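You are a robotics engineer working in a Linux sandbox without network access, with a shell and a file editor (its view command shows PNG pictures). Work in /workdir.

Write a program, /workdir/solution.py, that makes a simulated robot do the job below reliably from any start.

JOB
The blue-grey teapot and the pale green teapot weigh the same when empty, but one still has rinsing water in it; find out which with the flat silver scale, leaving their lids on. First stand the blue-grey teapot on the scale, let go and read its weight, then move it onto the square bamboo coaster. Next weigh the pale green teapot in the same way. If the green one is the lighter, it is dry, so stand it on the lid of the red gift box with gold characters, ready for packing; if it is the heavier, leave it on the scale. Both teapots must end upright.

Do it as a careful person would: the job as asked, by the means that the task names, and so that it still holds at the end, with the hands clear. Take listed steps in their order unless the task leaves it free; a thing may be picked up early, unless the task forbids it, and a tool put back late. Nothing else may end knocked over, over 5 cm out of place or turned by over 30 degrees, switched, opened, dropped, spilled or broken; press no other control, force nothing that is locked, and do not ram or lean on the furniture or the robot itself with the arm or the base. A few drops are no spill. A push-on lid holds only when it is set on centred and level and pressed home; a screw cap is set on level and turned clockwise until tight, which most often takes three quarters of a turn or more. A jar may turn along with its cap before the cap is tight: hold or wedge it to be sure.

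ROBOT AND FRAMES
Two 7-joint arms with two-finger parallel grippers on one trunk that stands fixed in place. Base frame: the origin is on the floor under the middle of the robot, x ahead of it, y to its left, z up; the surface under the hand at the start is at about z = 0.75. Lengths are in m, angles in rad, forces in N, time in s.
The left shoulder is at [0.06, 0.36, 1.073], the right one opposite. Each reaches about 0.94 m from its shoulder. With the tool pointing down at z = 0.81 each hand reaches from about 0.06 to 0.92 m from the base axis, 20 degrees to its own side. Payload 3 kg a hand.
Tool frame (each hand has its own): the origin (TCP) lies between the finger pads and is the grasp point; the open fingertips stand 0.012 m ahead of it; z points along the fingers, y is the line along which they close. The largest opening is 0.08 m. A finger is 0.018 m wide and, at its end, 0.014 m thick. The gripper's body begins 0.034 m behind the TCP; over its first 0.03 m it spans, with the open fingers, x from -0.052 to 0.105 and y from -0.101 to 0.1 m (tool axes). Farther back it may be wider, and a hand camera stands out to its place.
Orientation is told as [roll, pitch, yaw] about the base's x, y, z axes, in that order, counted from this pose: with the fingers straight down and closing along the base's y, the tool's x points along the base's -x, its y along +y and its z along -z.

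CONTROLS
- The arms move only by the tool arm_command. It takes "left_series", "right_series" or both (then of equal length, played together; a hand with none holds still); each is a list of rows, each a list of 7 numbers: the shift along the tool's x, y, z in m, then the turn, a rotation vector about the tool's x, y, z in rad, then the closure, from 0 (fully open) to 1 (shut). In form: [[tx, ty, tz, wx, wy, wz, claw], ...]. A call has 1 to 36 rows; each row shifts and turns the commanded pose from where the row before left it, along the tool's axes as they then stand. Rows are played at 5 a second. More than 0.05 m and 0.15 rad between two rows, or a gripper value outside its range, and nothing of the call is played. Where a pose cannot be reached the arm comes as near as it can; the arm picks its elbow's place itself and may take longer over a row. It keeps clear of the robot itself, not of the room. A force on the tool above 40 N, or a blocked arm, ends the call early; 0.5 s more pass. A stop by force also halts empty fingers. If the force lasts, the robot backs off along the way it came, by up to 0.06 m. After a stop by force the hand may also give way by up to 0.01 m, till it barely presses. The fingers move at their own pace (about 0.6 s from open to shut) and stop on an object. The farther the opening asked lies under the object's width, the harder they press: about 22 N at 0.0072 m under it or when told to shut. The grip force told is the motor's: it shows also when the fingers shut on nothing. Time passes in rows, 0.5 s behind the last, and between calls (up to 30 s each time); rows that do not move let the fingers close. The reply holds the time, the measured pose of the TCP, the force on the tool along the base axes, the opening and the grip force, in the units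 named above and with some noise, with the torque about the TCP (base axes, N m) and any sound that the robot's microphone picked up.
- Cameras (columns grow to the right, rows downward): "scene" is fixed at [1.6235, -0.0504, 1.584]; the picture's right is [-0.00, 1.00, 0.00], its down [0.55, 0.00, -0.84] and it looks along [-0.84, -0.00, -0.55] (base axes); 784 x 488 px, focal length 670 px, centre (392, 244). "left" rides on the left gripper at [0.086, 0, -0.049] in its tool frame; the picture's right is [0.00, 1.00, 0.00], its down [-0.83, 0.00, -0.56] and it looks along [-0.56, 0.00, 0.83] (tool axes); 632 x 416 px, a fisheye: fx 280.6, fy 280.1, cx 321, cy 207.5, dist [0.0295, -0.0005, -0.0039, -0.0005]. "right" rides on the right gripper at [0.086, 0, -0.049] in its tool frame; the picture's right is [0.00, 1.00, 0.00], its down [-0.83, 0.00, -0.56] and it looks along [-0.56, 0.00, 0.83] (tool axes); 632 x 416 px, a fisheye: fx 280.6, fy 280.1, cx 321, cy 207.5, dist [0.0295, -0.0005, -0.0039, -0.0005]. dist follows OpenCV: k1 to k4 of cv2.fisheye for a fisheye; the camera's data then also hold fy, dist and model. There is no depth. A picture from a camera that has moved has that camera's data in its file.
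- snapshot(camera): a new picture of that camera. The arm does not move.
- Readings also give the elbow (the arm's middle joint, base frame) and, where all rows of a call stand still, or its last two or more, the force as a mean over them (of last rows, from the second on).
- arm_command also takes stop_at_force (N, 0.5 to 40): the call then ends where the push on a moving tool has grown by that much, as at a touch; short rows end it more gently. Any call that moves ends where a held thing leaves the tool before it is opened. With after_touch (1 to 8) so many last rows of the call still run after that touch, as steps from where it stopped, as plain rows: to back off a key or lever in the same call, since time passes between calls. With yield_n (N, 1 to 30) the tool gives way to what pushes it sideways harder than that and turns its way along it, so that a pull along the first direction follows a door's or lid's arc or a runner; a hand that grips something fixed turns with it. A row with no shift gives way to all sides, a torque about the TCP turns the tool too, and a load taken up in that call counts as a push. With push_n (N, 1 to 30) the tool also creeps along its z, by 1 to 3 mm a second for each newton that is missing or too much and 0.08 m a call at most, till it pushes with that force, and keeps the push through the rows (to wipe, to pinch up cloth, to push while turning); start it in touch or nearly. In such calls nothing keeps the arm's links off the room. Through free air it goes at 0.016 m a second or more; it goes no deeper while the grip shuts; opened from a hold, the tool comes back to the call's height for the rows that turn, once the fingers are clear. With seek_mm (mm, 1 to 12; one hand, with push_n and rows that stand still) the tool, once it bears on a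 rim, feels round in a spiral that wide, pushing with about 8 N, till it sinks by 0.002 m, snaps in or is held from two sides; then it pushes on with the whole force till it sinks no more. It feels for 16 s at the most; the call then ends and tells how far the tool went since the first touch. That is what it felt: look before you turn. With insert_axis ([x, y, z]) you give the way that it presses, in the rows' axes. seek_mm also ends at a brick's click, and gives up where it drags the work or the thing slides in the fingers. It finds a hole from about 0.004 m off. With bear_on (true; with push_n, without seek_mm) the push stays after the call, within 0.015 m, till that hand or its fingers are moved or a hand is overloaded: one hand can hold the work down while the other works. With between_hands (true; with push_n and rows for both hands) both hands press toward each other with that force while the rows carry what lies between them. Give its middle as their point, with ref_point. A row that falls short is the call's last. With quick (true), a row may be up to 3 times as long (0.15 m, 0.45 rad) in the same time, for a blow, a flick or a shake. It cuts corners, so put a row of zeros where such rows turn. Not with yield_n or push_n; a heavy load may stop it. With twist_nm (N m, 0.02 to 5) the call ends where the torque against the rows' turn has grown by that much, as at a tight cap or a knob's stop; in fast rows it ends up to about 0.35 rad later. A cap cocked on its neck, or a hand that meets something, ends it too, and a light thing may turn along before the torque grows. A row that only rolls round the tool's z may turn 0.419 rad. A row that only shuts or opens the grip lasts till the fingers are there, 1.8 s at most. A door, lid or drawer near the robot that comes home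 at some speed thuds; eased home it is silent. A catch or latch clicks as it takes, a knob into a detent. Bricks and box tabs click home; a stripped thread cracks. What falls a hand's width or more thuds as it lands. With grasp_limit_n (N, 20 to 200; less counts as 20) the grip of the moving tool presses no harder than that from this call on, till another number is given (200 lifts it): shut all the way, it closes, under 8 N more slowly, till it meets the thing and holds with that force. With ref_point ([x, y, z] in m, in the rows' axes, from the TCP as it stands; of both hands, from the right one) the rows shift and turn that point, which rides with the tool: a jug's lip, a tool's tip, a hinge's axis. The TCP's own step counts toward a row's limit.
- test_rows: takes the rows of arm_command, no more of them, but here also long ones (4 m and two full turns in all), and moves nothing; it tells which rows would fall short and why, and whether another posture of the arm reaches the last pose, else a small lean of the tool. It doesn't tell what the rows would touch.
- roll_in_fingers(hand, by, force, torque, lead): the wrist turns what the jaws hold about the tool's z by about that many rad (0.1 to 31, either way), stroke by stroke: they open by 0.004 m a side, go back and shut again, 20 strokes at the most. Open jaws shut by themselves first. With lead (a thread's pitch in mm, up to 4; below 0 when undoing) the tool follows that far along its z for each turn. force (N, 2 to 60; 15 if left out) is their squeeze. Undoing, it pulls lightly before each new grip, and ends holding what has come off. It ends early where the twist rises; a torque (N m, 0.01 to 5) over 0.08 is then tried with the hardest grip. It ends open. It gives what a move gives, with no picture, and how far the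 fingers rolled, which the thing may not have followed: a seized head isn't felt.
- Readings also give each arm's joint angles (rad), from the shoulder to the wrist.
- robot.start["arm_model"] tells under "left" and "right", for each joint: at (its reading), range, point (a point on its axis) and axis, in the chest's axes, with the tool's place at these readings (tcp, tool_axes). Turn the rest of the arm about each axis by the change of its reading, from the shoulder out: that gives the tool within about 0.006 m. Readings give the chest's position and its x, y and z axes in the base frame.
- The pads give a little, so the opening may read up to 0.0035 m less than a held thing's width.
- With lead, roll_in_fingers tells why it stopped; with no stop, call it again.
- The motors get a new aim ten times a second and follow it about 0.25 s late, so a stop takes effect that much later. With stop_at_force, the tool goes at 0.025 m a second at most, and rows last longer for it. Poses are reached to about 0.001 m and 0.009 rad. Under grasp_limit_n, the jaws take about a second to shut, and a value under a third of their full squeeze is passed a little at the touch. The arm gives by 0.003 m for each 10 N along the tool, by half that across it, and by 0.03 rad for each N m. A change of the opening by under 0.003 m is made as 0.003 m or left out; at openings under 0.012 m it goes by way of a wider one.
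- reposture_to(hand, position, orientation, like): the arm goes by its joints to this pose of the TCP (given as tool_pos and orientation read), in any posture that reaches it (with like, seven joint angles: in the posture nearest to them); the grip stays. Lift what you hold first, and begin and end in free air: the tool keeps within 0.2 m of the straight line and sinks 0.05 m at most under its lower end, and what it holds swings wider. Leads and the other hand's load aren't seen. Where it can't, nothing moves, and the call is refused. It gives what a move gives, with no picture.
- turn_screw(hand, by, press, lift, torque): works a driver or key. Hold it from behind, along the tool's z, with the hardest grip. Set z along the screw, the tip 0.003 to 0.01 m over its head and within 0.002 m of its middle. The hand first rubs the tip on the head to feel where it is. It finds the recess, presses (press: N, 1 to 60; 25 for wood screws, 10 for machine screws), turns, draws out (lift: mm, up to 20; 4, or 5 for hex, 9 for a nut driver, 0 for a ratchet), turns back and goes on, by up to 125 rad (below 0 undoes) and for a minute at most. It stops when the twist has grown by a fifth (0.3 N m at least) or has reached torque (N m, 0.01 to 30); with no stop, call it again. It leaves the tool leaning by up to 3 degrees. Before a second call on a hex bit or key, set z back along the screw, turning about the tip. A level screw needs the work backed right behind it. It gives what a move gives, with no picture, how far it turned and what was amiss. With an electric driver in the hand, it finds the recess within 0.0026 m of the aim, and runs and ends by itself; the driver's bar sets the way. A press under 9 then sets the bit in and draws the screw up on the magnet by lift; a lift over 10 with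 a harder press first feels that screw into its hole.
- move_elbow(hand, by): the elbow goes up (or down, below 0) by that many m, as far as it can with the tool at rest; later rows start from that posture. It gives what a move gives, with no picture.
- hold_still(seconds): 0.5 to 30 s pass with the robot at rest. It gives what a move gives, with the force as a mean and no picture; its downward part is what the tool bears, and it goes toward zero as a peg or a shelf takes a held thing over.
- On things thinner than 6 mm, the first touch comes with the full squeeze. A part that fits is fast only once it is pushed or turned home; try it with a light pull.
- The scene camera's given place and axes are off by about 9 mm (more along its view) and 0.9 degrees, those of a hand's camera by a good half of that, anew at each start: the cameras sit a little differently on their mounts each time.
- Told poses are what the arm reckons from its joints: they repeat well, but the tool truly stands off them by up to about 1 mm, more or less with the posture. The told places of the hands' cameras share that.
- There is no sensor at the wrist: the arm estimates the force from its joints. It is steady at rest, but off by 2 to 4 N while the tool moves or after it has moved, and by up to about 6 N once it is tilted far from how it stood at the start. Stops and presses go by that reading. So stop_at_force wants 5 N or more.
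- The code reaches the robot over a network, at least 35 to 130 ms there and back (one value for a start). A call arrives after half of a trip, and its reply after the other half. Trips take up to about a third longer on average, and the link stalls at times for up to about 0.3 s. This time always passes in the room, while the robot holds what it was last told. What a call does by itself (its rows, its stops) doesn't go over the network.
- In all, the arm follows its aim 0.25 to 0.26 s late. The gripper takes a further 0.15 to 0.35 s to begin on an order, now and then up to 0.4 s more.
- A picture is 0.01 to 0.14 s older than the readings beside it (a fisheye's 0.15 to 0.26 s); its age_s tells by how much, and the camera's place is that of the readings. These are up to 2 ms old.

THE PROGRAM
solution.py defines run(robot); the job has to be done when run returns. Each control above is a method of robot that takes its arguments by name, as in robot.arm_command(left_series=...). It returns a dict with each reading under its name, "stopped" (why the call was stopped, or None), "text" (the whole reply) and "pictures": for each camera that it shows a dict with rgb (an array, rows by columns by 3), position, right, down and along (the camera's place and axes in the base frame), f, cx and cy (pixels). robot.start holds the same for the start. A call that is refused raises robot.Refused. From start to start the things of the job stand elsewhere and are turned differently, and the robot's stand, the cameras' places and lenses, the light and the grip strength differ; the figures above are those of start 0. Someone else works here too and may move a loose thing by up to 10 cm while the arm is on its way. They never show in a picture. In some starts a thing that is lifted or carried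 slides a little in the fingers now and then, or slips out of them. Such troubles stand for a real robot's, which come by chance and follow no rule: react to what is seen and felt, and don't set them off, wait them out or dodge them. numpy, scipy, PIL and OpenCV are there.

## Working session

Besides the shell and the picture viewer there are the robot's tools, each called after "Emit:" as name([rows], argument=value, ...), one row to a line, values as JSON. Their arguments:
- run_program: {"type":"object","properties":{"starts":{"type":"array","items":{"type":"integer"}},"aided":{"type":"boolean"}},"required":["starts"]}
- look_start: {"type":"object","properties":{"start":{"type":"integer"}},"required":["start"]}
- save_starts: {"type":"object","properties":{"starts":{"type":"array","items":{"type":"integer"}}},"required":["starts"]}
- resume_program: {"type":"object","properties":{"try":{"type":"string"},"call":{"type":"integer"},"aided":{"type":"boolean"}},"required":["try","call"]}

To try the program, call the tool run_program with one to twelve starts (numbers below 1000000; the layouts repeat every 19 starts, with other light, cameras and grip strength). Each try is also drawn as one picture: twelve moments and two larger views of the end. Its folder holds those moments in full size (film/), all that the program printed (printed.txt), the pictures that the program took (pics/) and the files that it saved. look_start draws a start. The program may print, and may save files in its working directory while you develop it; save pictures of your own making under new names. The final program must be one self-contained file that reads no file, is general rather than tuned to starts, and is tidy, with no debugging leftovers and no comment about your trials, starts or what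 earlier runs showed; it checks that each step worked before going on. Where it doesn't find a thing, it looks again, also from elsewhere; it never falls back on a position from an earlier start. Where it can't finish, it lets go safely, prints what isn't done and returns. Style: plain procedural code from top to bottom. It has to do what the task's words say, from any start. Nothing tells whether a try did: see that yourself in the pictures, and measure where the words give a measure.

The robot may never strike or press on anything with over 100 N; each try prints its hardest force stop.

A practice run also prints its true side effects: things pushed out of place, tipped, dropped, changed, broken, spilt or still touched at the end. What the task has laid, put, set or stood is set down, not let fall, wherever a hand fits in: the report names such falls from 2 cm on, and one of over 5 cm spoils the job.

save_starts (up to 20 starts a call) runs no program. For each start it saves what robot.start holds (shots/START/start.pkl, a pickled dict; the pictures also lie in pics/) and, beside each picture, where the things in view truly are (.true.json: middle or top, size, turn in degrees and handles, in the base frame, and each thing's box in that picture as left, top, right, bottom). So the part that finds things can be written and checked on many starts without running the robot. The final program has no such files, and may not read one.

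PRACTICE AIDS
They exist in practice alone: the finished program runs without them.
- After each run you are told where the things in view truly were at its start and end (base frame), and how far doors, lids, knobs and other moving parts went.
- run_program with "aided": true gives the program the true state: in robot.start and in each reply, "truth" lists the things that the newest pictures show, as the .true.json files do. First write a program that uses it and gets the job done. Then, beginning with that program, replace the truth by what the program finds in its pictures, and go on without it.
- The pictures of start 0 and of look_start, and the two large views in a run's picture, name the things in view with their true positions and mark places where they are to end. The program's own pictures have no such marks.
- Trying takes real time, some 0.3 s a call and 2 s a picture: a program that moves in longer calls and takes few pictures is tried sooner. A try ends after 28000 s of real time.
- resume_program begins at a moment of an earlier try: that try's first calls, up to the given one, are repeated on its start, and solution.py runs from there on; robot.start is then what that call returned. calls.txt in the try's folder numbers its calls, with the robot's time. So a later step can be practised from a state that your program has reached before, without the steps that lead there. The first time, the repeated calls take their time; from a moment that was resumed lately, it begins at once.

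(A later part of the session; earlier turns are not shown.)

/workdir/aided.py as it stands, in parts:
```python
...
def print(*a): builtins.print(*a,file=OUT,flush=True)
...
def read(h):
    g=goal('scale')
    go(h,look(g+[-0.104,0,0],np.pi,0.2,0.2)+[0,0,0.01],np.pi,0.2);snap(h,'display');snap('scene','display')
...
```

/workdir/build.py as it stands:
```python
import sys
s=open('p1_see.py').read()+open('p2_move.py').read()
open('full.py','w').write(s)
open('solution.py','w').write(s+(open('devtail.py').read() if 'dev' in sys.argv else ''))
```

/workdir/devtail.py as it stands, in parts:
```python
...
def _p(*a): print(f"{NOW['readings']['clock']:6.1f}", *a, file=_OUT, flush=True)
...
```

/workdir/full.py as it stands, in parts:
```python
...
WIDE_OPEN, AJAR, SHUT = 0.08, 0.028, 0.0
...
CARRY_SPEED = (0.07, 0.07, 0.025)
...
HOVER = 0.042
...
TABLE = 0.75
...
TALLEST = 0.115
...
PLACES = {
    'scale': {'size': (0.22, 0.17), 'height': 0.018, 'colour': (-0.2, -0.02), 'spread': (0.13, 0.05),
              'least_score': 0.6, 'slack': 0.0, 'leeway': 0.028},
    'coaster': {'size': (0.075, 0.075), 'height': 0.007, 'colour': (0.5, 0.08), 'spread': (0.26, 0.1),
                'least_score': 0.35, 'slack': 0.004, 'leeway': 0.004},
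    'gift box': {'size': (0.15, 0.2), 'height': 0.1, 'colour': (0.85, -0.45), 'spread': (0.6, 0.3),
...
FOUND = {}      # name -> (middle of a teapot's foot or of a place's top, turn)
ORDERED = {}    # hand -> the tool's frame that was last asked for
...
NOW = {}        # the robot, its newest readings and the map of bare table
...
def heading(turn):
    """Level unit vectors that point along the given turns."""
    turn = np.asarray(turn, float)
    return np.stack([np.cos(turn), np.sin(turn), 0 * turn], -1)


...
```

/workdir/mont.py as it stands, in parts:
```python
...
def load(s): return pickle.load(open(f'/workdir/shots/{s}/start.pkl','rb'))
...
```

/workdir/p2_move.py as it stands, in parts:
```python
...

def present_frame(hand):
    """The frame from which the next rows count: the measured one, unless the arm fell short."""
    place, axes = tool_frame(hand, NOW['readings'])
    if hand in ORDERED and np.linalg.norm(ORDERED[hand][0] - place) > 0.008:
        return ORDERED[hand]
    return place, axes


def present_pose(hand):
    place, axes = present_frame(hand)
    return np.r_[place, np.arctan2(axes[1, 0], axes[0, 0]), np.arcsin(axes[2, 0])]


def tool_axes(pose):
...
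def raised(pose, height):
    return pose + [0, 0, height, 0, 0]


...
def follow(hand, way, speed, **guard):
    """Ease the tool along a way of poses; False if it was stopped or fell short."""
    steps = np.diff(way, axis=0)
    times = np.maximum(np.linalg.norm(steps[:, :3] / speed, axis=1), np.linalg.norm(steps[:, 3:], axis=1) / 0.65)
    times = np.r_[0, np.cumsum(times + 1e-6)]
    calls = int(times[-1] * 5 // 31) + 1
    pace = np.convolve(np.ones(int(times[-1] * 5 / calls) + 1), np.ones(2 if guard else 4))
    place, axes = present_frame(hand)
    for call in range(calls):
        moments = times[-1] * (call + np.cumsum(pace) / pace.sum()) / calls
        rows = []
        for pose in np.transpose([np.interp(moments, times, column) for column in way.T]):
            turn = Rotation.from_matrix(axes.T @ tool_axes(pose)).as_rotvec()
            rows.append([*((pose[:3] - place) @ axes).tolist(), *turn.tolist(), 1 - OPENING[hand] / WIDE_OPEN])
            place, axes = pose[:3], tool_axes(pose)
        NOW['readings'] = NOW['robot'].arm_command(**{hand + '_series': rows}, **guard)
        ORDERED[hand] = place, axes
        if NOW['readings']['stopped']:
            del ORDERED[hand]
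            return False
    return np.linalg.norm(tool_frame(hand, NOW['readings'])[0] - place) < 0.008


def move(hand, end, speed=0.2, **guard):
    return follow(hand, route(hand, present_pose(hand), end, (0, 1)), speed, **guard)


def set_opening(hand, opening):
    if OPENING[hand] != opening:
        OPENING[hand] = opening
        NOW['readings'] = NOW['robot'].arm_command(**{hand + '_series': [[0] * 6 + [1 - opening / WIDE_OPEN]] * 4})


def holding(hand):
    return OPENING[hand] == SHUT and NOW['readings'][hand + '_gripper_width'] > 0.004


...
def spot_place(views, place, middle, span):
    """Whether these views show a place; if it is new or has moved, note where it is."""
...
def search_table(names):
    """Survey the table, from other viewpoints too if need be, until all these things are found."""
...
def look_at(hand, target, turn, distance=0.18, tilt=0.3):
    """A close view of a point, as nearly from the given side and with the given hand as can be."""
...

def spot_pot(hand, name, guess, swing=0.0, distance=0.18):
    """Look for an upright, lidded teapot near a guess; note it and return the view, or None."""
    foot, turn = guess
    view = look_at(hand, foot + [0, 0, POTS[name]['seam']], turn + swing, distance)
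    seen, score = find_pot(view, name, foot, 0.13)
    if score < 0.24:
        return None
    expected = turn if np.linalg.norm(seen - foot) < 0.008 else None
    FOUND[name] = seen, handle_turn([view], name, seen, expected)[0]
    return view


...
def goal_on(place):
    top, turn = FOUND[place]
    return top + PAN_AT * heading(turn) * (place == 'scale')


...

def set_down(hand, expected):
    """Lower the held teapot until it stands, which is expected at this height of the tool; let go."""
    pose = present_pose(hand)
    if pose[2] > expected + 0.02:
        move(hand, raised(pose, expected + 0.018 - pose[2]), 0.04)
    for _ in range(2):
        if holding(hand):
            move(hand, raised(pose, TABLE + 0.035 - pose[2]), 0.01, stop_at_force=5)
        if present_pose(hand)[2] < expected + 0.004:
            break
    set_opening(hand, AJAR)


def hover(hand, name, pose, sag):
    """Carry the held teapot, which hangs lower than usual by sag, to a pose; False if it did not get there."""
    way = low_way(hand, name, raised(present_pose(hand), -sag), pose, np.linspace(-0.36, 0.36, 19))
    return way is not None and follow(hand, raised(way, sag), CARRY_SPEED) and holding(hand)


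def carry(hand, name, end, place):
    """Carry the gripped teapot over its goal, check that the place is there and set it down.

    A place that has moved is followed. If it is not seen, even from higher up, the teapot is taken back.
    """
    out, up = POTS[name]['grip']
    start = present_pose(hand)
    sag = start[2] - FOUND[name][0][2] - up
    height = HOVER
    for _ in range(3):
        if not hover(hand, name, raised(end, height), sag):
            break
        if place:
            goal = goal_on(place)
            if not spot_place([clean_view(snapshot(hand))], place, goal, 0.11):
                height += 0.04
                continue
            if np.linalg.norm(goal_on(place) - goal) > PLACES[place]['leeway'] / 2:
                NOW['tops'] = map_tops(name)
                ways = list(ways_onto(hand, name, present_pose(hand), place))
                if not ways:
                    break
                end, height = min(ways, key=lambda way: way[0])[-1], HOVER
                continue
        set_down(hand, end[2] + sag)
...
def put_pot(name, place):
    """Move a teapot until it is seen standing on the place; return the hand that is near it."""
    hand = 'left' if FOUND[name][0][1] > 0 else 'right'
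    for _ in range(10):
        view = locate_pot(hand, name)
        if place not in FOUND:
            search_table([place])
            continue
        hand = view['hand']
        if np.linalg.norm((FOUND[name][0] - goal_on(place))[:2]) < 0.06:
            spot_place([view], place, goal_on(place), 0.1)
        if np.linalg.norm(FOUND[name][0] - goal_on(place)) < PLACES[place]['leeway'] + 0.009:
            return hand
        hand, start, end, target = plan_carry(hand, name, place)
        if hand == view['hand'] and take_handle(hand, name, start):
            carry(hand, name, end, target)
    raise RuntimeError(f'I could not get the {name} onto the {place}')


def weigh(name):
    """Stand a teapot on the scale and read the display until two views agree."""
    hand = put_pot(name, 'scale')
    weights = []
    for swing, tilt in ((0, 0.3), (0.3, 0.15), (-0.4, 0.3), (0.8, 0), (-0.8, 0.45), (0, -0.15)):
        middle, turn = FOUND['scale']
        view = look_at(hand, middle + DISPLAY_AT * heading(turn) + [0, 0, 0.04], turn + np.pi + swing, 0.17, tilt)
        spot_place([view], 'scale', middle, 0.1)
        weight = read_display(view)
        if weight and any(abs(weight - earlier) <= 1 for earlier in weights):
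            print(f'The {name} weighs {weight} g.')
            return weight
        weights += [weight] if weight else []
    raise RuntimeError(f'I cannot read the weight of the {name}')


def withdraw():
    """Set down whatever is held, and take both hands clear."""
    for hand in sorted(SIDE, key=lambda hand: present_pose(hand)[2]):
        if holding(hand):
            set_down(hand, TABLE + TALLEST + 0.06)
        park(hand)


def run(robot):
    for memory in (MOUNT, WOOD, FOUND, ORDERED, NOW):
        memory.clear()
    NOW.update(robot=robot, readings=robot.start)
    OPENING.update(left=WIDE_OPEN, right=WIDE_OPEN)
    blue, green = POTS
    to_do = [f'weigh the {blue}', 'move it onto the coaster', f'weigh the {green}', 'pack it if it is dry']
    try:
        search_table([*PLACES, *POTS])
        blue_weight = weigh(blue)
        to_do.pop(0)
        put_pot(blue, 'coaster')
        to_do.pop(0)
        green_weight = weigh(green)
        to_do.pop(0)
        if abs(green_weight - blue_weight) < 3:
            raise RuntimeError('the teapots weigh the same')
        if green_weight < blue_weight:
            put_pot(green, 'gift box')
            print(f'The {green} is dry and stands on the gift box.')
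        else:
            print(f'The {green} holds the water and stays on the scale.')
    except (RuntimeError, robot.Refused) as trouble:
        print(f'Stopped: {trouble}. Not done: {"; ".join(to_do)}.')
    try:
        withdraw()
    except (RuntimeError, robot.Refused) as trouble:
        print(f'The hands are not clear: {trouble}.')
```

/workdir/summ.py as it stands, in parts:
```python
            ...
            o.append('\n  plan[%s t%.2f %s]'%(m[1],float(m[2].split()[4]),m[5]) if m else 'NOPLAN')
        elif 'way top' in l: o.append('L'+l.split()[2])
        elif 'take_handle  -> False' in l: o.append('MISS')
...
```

View /workdir/v/a.png

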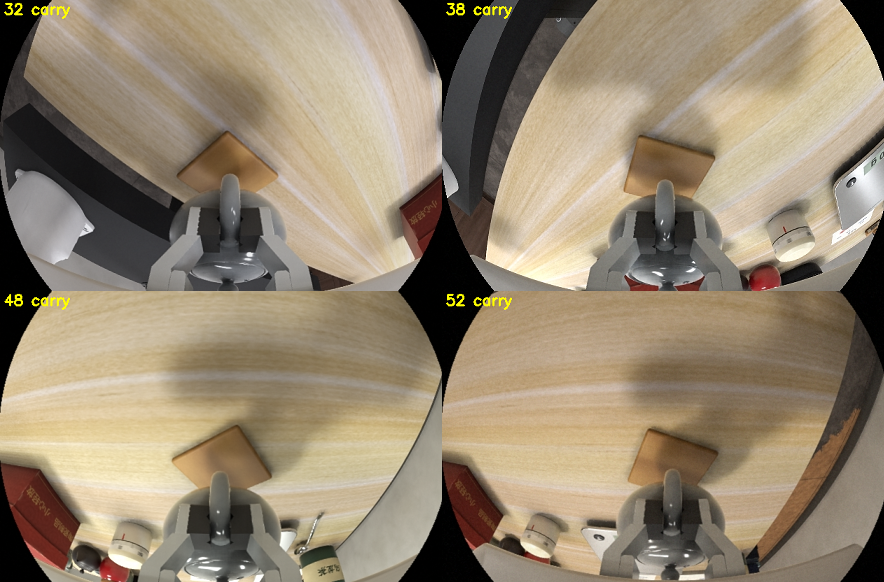

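```bash
cd /workdir && python - <<'E'
s=open('p1_see.py').read()
s=s.replace("'least_score': 0.35, 'slack': 0.004","'least_score': 0.28, 'slack': 0.004")
open('p1_see.py','w').write(s)
s=open('p2_move.py').read()
s=s.replace('''"""Ease the tool along a way of poses; False if it was stopped or fell short."""''','''"""Ease the tool along a way of poses; False if it was stopped, fell short or lost its load."""''')
s=s.replace("""    place, axes = present_frame(hand)
    for call in range(calls):
""","""    place, axes = present_frame(hand)
    loaded = holding(hand)
    for call in range(calls):
""").replace("""            del ORDERED[hand]
            return False
""","""            del ORDERED[hand]
            return False
        if loaded and not holding(hand):
            return False
""")
s=s.replace("return way is not None and follow(hand, raised(way, sag), CARRY_SPEED) and holding(hand)","return way is not None and holding(hand) and follow(hand, raised(way, sag), CARRY_SPEED)")
a=s.index("def set_down"); b=s.index("def hover")
s=s[:a]+'''def set_down(hand, expected=TABLE):
    """Lower the held teapot until it stands, then let go.

    A touch above the expected height of the tool counts only when the teapot sinks no farther.
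    """
    pose = present_pose(hand)
    for _ in range(6):
        before = present_pose(hand)[2]
        if holding(hand):
            move(hand, raised(pose, TABLE + 0.035 - pose[2]), 0.012, stop_at_force=5)
        if not expected + 0.004 < present_pose(hand)[2] < before - 0.003:
            break
    set_opening(hand, AJAR)


'''+s[b:]
s=s.replace("set_down(hand, TABLE + TALLEST + 0.06)","set_down(hand)")
s=s.replace("""    height = HOVER
    for _ in range(3):""","""    height = HOVER
    for _ in range(4):""").replace("                height += 0.04\n","                height = 2 * HOVER\n")
s=s.replace('''def spot_pot(''','''def locate_place(place):
    """See that an empty place is still where it was, or else find it again."""
    top = FOUND[place][0]
    view = look_at(hand_near(place), top, np.pi, 0.12 + max(PLACES[place]['size']))
    if not spot_place([view], place, top, 0.11):
        search_table([place])


def spot_pot(''',1)
s=s.replace('''def present_frame(''','''def hand_near(thing):
    return 'left' if FOUND[thing][0][1] > 0 else 'right'


def present_frame(''',1)
s=s.replace("    hand = 'left' if FOUND[name][0][1] > 0 else 'right'\n","    hand = hand_near(name)\n")
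s=s.replace("    hand = put_pot(name, 'scale')\n","    locate_place('scale')\n    hand = put_pot(name, 'scale')\n")
s=s.replace("        put_pot(blue, 'coaster')\n","        locate_place('coaster')\n        put_pot(blue, 'coaster')\n")
s=s.replace("            put_pot(green, 'gift box')\n","            locate_place('gift box')\n            put_pot(green, 'gift box')\n")
s=s.replace("""            print(f'The {green} holds the water and stays on the scale.')
""","""            print(f'The {green} holds the water and stays on the scale.')
        to_do.pop(0)
        put_pot(blue, 'coaster')
""").replace("""f'weigh the {green}', 'pack it if it is dry']""","""f'weigh the {green}', 'pack it if it is dry',
             f'check that the {blue} is still on the coaster']""")
open('p2_move.py','w').write(s)
open('perturb.py','w').write('''
_put, _carry = put_pot, carry
_rng = []
def _shift(thing):
    if not _rng: _rng.append(np.random.default_rng(int(abs(NOW['robot'].start['left_tool_pos'][0]) * 1e4)))
    d = _rng[0].uniform(0.03, 0.1) * heading(_rng[0].uniform(0, 7))
    FOUND[thing] = FOUND[thing][0] + d, FOUND[thing][1]; _p('   PERTURB', thing, d)
def put_pot(name, place):
    if np.linalg.norm(FOUND[name][0] - goal_on(place)) > 0.05:
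        _shift(name)
        if place != 'gift box': _shift(place)
    return _put(name, place)
_lp = locate_place
def locate_place(place):
    _shift(place); _lp(place)
''')
s=open('build.py').read()
s=s.replace("else ''))","else '')+(open('perturb.py').read() if 'perturb' in sys.argv else ''))")
open('build.py','w').write(s)
s=open('summ.py').read()
s=s.replace("        elif 'way top'","        elif 'PERTURB' in l: o.append('*'+l.split()[1][0])\n        elif 'way top'")
open('summ.py','w').write(s)
E
python build.py dev perturb; python -m pyflakes full.py
```

```text
python3.13: No module named pyflakes
```

Emit:
run_program(starts=[55,56,57,58], aided=true)

```text
start 55: the program ran to its end; ended at 504 s after 263 calls; force stops 0; side effects: none; picture: runs/017_start55/film.png
truly, at the start (base frame, m): teapot middle [0.73, 0.119, 0.778], turned -90.0 degrees; tea scale pan top [0.668, 0.27, 0.768], turned -90.0 degrees; bamboo coaster middle [0.27, 0.207, 0.753], turned -121.0 degrees; teapot middle [0.808, -0.24, 0.779], turned -178.0 degrees; small gift box lid middle [0.52, -0.12, 0.837], turned -90.0 degrees; tea scale middle [0.65, 0.27, 0.759], turned -90.0 degrees; tea scale tare button middle [0.564, 0.215, 0.769], slid to -0.0 (shut 0.0, open 0.002); teaspoon middle [0.595, 0.39, 0.757], turned 0.0 degrees; clay teapot lid middle [0.731, -0.087, 0.807], turned -90.0 degrees; tea tin middle [0.705, 0.45, 0.805], turned -90.0 degrees; cork stopper middle [0.76, -0.016, 0.816], turned -90.0 degrees; dial middle [0.58, 0.1, 0.798], turned to 0.0 degrees (shut 0.0, open 355.0); clay teapot middle [0.741, -0.09, 0.777], turned 164.0 degrees; teapot lid middle [0.73, 0.11, 0.81], turned -19.0 degrees; teapot lid middle [0.798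, -0.24, 0.812], turned -18.0 degrees; tea timer middle [0.58, 0.1, 0.767], turned -90.0 degrees
truly, at the end (base frame, m): teapot middle [0.279, 0.213, 0.785], turned -165.0 degrees; tea scale pan top [0.668, 0.27, 0.768], turned -90.0 degrees; bamboo coaster middle [0.27, 0.207, 0.753], turned -121.0 degrees; teapot middle [0.516, -0.126, 0.879], turned 15.0 degrees; small gift box lid middle [0.52, -0.12, 0.837], turned -90.0 degrees; tasting bowl middle [0.59, -0.54, 0.773], turned -90.0 degrees; pressed tea button middle [0.58, -0.405, 0.761], turned -90.0 degrees; tea dish middle [0.58, -0.39, 0.759], turned -90.0 degrees; pressed tea button middle [0.58, -0.375, 0.761], turned -90.0 degrees; teapot lid middle [0.271, 0.211, 0.817], turned -94.0 degrees; teaspoon middle [0.595, 0.39, 0.757], turned 0.0 degrees; teapot lid middle [0.525, -0.124, 0.912], turned 175.0 degrees; tea tin middle [0.705, 0.45, 0.805], turned -90.0 degrees; tea scale tare button middle [0.564, 0.215, 0.769], slid to -0.0 (shut 0.0, open 0.002); tea scale middle [0.65, 0.27, 0.759], turned -90.0 degrees
truly, parts that move: tea scale tare button slides from 0 (shut) to 2 (open) mm: -0 at the start, -0 to -0 on the way, -0 at the end; dial turns from 0 (shut) to 355 (open) degrees: 0 at the start, 0 to 0 on the way, 0 at the end; travel case lid turns from 0 (shut) to 125 (open) degrees: 3.9 at the start, 3.9 to 3.9 on the way, 3.9 at the end
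The blue-grey teapot weighs 199 g.
The pale green teapot weighs 159 g.
The pale green teapot is dry and stands on the gift box.

start 56: the program ran to its end; ended at 476 s after 256 calls; force stops 0; side effects: none; picture: runs/017_start56/film.png
truly, at the start (base frame, m): teapot middle [0.73, 0.069, 0.778], turned -90.0 degrees; tea scale pan top [0.668, 0.22, 0.768], turned -90.0 degrees; bamboo coaster middle [0.366, -0.02, 0.753], turned 48.0 degrees; teapot middle [0.808, -0.29, 0.779], turned -178.0 degrees; small gift box lid middle [0.52, -0.17, 0.837], turned -90.0 degrees; small gift box middle [0.52, -0.17, 0.798], turned -90.0 degrees; tea scale tare button middle [0.564, 0.165, 0.769], slid to -0.0 (shut 0.0, open 0.002); tea scale middle [0.65, 0.22, 0.759], turned -90.0 degrees; clay teapot lid middle [0.731, -0.138, 0.807], turned -90.0 degrees; teaspoon middle [0.595, 0.34, 0.757], turned 0.0 degrees; tea tin middle [0.705, 0.4, 0.805], turned -90.0 degrees; pressed tea button middle [0.58, -0.425, 0.761], turned -90.0 degrees; teapot lid middle [0.798, -0.29, 0.812], turned -18.0 degrees; dial middle [0.58, 0.05, 0.798], turned to 0.0 degrees (shut 0.0, open 355.0); clay teapot middle [0.741, -0.14, 0.777], turned 164.0 degrees; tea dish middle [0.58, -0.44, 0.759], turned -90.0 degrees
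truly, at the end (base frame, m): teapot middle [0.365, -0.01, 0.785], turned -75.0 degrees; tea scale pan top [0.668, 0.22, 0.768], turned -90.0 degrees; bamboo coaster middle [0.366, -0.02, 0.753], turned 48.0 degrees; teapot middle [0.522, -0.176, 0.879], turned 15.0 degrees; small gift box lid middle [0.534, -0.171, 0.837], turned -95.0 degrees; pressed tea button middle [0.58, -0.455, 0.761], turned -90.0 degrees; pressed tea button middle [0.58, -0.425, 0.761], turned -90.0 degrees; tea dish middle [0.58, -0.44, 0.759], turned -90.0 degrees; tasting bowl middle [0.59, -0.59, 0.773], turned -90.0 degrees; teapot lid middle [0.531, -0.173, 0.912], turned 174.0 degrees; teaspoon middle [0.595, 0.34, 0.757], turned 0.0 degrees; tea tin middle [0.705, 0.4, 0.805], turned -90.0 degrees; small gift box middle [0.534, -0.171, 0.798], turned -95.0 degrees
truly, parts that move: tea scale tare button slides from 0 (shut) to 2 (open) mm: -0 at the start, -0 to -0 on the way, -0 at the end; dial turns from 0 (shut) to 355 (open) degrees: 0 at the start, 0 to 0 on the way, 0 at the end; travel case lid turns from 0 (shut) to 125 (open) degrees: 3.9 at the start, 3.9 to 3.9 on the way, 3.9 at the end
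The blue-grey teapot weighs 199 g.
The pale green teapot weighs 159 g.
The pale green teapot is dry and stands on the gift box.

start 57: the program ran to its end; ended at 313 s after 172 calls; force stops 0; side effects: none; picture: runs/017_start57/film.png
truly, at the start (base frame, m): teapot middle [0.73, 0.069, 0.778], turned -90.0 degrees; tea scale pan top [0.668, 0.22, 0.768], turned -90.0 degrees; bamboo coaster middle [0.377, -0.005, 0.753], turned 27.0 degrees; teapot middle [0.808, -0.29, 0.779], turned -178.0 degrees; small gift box lid middle [0.52, -0.17, 0.837], turned -90.0 degrees; tea scale tare button middle [0.564, 0.165, 0.769], slid to -0.0 (shut 0.0, open 0.002); small gift box middle [0.52, -0.17, 0.798], turned -90.0 degrees; clay teapot lid middle [0.731, -0.138, 0.807], turned -90.0 degrees; dial middle [0.58, 0.05, 0.798], turned to 0.0 degrees (shut 0.0, open 355.0); teapot lid middle [0.798, -0.29, 0.812], turned -18.0 degrees; tea scale middle [0.65, 0.22, 0.759], turned -90.0 degrees; teaspoon middle [0.595, 0.34, 0.757], turned 0.0 degrees; pressed tea button middle [0.58, -0.425, 0.761], turned -90.0 degrees; clay teapot middle [0.741, -0.14, 0.777], turned 164.0 degrees; tea dish middle [0.58, -0.44, 0.759], turned -90.0 degrees; pressed tea button middle [0.58, -0.455, 0.761], turned -90.0 degrees
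truly, at the end (base frame, m): teapot middle [0.37, 0.005, 0.785], turned -45.0 degrees; tea scale pan top [0.668, 0.22, 0.768], turned -90.0 degrees; bamboo coaster middle [0.377, -0.005, 0.753], turned 27.0 degrees; teapot middle [0.511, -0.173, 0.879], turned 15.0 degrees; small gift box lid middle [0.52, -0.17, 0.837], turned -90.0 degrees; pressed tea button middle [0.58, -0.455, 0.761], turned -90.0 degrees; pressed tea button middle [0.58, -0.425, 0.761], turned -90.0 degrees; tea dish middle [0.58, -0.44, 0.759], turned -90.0 degrees; tasting bowl middle [0.59, -0.59, 0.773], turned -90.0 degrees; teapot lid middle [0.52, -0.171, 0.912], turned 175.0 degrees; teaspoon middle [0.595, 0.34, 0.757], turned 0.0 degrees; tea tin middle [0.705, 0.4, 0.805], turned -90.0 degrees; small gift box middle [0.52, -0.17, 0.798], turned -90.0 degrees
truly, parts that move: tea scale tare button slides from 0 (shut) to 2 (open) mm: -0 at the start, -0 to -0 on the way, -0 at the end; dial turns from 0 (shut) to 355 (open) degrees: 0 at the start, 0 to 0 on the way, 0 at the end; travel case lid turns from 0 (shut) to 125 (open) degrees: 3.9 at the start, 3.9 to 3.9 on the way, 3.9 at the end
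The blue-grey teapot weighs 199 g.
The pale green teapot weighs 159 g.
The pale green teapot is dry and stands on the gift box.

start 58: the program ran to its end; ended at 300 s after 168 calls; force stops 0; side effects: none; picture: runs/017_start58/film.png
truly, at the start (base frame, m): teapot middle [0.73, 0.069, 0.778], turned -90.0 degrees; tea scale pan top [0.668, 0.22, 0.768], turned -90.0 degrees; bamboo coaster middle [0.442, 0.205, 0.753], turned 1.0 degrees; teapot middle [0.808, -0.29, 0.779], turned -178.0 degrees; small gift box lid middle [0.52, -0.17, 0.837], turned -90.0 degrees; tea tin middle [0.705, 0.4, 0.805], turned -90.0 degrees; teaspoon middle [0.595, 0.34, 0.757], turned 0.0 degrees; tea scale middle [0.65, 0.22, 0.759], turned -90.0 degrees; tea scale tare button middle [0.564, 0.165, 0.769], slid to -0.0 (shut 0.0, open 0.002); small gift box middle [0.52, -0.17, 0.798], turned -90.0 degrees; clay teapot lid middle [0.731, -0.138, 0.807], turned -90.0 degrees; cork stopper middle [0.759, -0.067, 0.816], turned -90.0 degrees; dial middle [0.58, 0.05, 0.798], turned to 0.0 degrees (shut 0.0, open 355.0); clay teapot middle [0.741, -0.14, 0.777], turned 164.0 degrees; teapot lid middle [0.73, 0.06, 0.81], turned -20.0 degrees; order pad middle [0.822, 0.34, 0.755], turned -88.0 degrees
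truly, at the end (base frame, m): teapot middle [0.431, 0.204, 0.785], turned 0.0 degrees; tea scale pan top [0.668, 0.22, 0.768], turned -90.0 degrees; bamboo coaster middle [0.442, 0.205, 0.753], turned 1.0 degrees; teapot middle [0.516, -0.169, 0.879], turned 15.0 degrees; small gift box lid middle [0.52, -0.17, 0.837], turned -90.0 degrees; pressed tea button middle [0.58, -0.455, 0.761], turned -90.0 degrees; pressed tea button middle [0.58, -0.425, 0.761], turned -90.0 degrees; tea dish middle [0.58, -0.44, 0.759], turned -90.0 degrees; tasting bowl middle [0.59, -0.59, 0.773], turned -90.0 degrees; teapot lid middle [0.44, 0.203, 0.817], turned 71.0 degrees; teapot lid middle [0.525, -0.167, 0.912], turned 175.0 degrees; teaspoon middle [0.595, 0.34, 0.757], turned 0.0 degrees; tea tin middle [0.705, 0.4, 0.805], turned -90.0 degrees; small gift box middle [0.52, -0.17, 0.798], turned -90.0 degrees
truly, parts that move: tea scale tare button slides from 0 (shut) to 2 (open) mm: -0 at the start, -0 to -0 on the way, -0 at the end; dial turns from 0 (shut) to 355 (open) degrees: 0 at the start, 0 to 0 on the way, 0 at the end; travel case lid turns from 0 (shut) to 125 (open) degrees: 3.9 at the start, 3.9 to 3.9 on the way, 3.9 at the end
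The blue-grey teapot weighs 199 g.
The pale green teapot weighs 159 g.
The pale green teapot is dry and stands on the gift box.
```

```bash
cd /workdir && ls && python summ.py '017*'
```

```text
aided.py
build.py
cache.py
calfit.py
cam.py
colstat.py
devtail.py
ev.py
evc.py
evh.py
evh2.py
evh3.py
evh4.py
evm.py
evp.py
fix2.pkl
full.py
glyph.py
glyphs.txt
he.py
lib0.py
mont.py
off.py
p1_see.py
p2_move.py
padfit.py
perturb.py
pics
ring.py
ringobs.pkl
runs
sheet.py
shots
showlog.py
solution.py
start0
summ.py
t.py
t2.py
v
views2.pkl
views3.pkl
017_start55 s104 c64 b63 *s s91 *b *s P72 
  plan[l t0.00 scale] g54 w0.0091 L0.860 s97 L0.860 s92 tilt1 P86 s103 s100 =199 s100 =199 *c c49 *b *c P74 
  plan[l t0.00 coaster] g61 w0.0091 L0.850 c28 L0.892 c57 L0.892 c50 tilt3 P48 c15 *s s107 *p *s P75 
  plan[r t0.03 scale] g59 w0.0091 L0.935 s79 L0.935 tilt0 P68 s104 P68 
  plan[r t0.00 scale] g52 w0.0091 tilt0 P74 s105 P74 
  plan[r t0.00 scale] g57 w0.0091 L0.935 s78 tilt0 P66 s94 s69 =159 s73 =159 *g b74 *p P78 
  plan[l t0.00 gift box] g51 w0.0091 L0.945 b55 tilt0 P74 b64 P45 c15 cpu36
017_start56 s94 c57 b64 *s s103 *b *s P79 
  plan[l t0.00 scale] g74 w0.0095 L0.859 s49 L0.901 s53 L0.901 s51 L0.901 s50 L0.902 tilt1 P80 s95 P82 
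  plan[l t0.00 scale] g71 w0.0092 L0.860 s86 tilt0 P84 s93 s109 =199 s90 =199 *c c54 *b *c P84 
  plan[l t0.00 coaster] g65 w0.0092 L0.918 c60 L0.933 c56 tilt18 P53 c13 
  plan[l t0.00 coaster] g48 w0.0092 L0.849 c50 tilt1 P55 c12 *s s96 *p *s P58 
  plan[r t0.00 scale] g48 w0.0092 L0.936 s73 L0.864 s72 tilt1 P51 s77 s80 =159 s79 =159 *g b76 *p P62 
  plan[l t0.00 gift box] g61 MISS P78 
  plan[l t0.00 gift box] g60 w0.0092 L0.945 b52 tilt0 P78 b61 P46 c14 cpu36
017_start57 s105 c52 b67 *s s102 *b *s P79 
  plan[l t0.00 scale] g62 w0.0092 L0.860 s98 L0.860 s91 tilt0 P84 s101 s103 =199 s98 =199 *c c67 *b *c P88 
  plan[l t0.00 coaster] g73 w0.0092 L0.849 c46 L0.849 c46 tilt1 P82 c14 *s s106 *p *s P55 
  plan[r t0.00 scale] g39 w0.0092 L0.934 s73 L0.862 s76 tilt0 P50 s88 s83 =159 s83 =159 *g b78 *p P72 
  plan[l t0.00 gift box] g57 w0.0092 L0.944 b55 tilt0 P73 b62 P72 c12 cpu28
017_start58 s99 c71 b66 *s s106 *b *s P84 
  plan[l t0.00 scale] g71 w0.0093 L0.860 s71 L0.860 s87 tilt1 P83 s106 s102 =199 s90 =199 *c c65 *b *c P82 
  plan[l t0.00 coaster] g72 w0.0093 L0.848 c62 L0.849 c41 tilt0 P82 c16 *s s100 *p *s P52 
  plan[r t0.00 scale] g53 w0.0093 L0.935 s80 L0.864 s81 tilt1 P60 s86 s84 =159 s82 =159 *g b68 *p P83 
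  plan[l t0.00 gift box] g60 w0.0093 L0.944 b58 tilt0 P79 b64 P79 c16 cpu28
```

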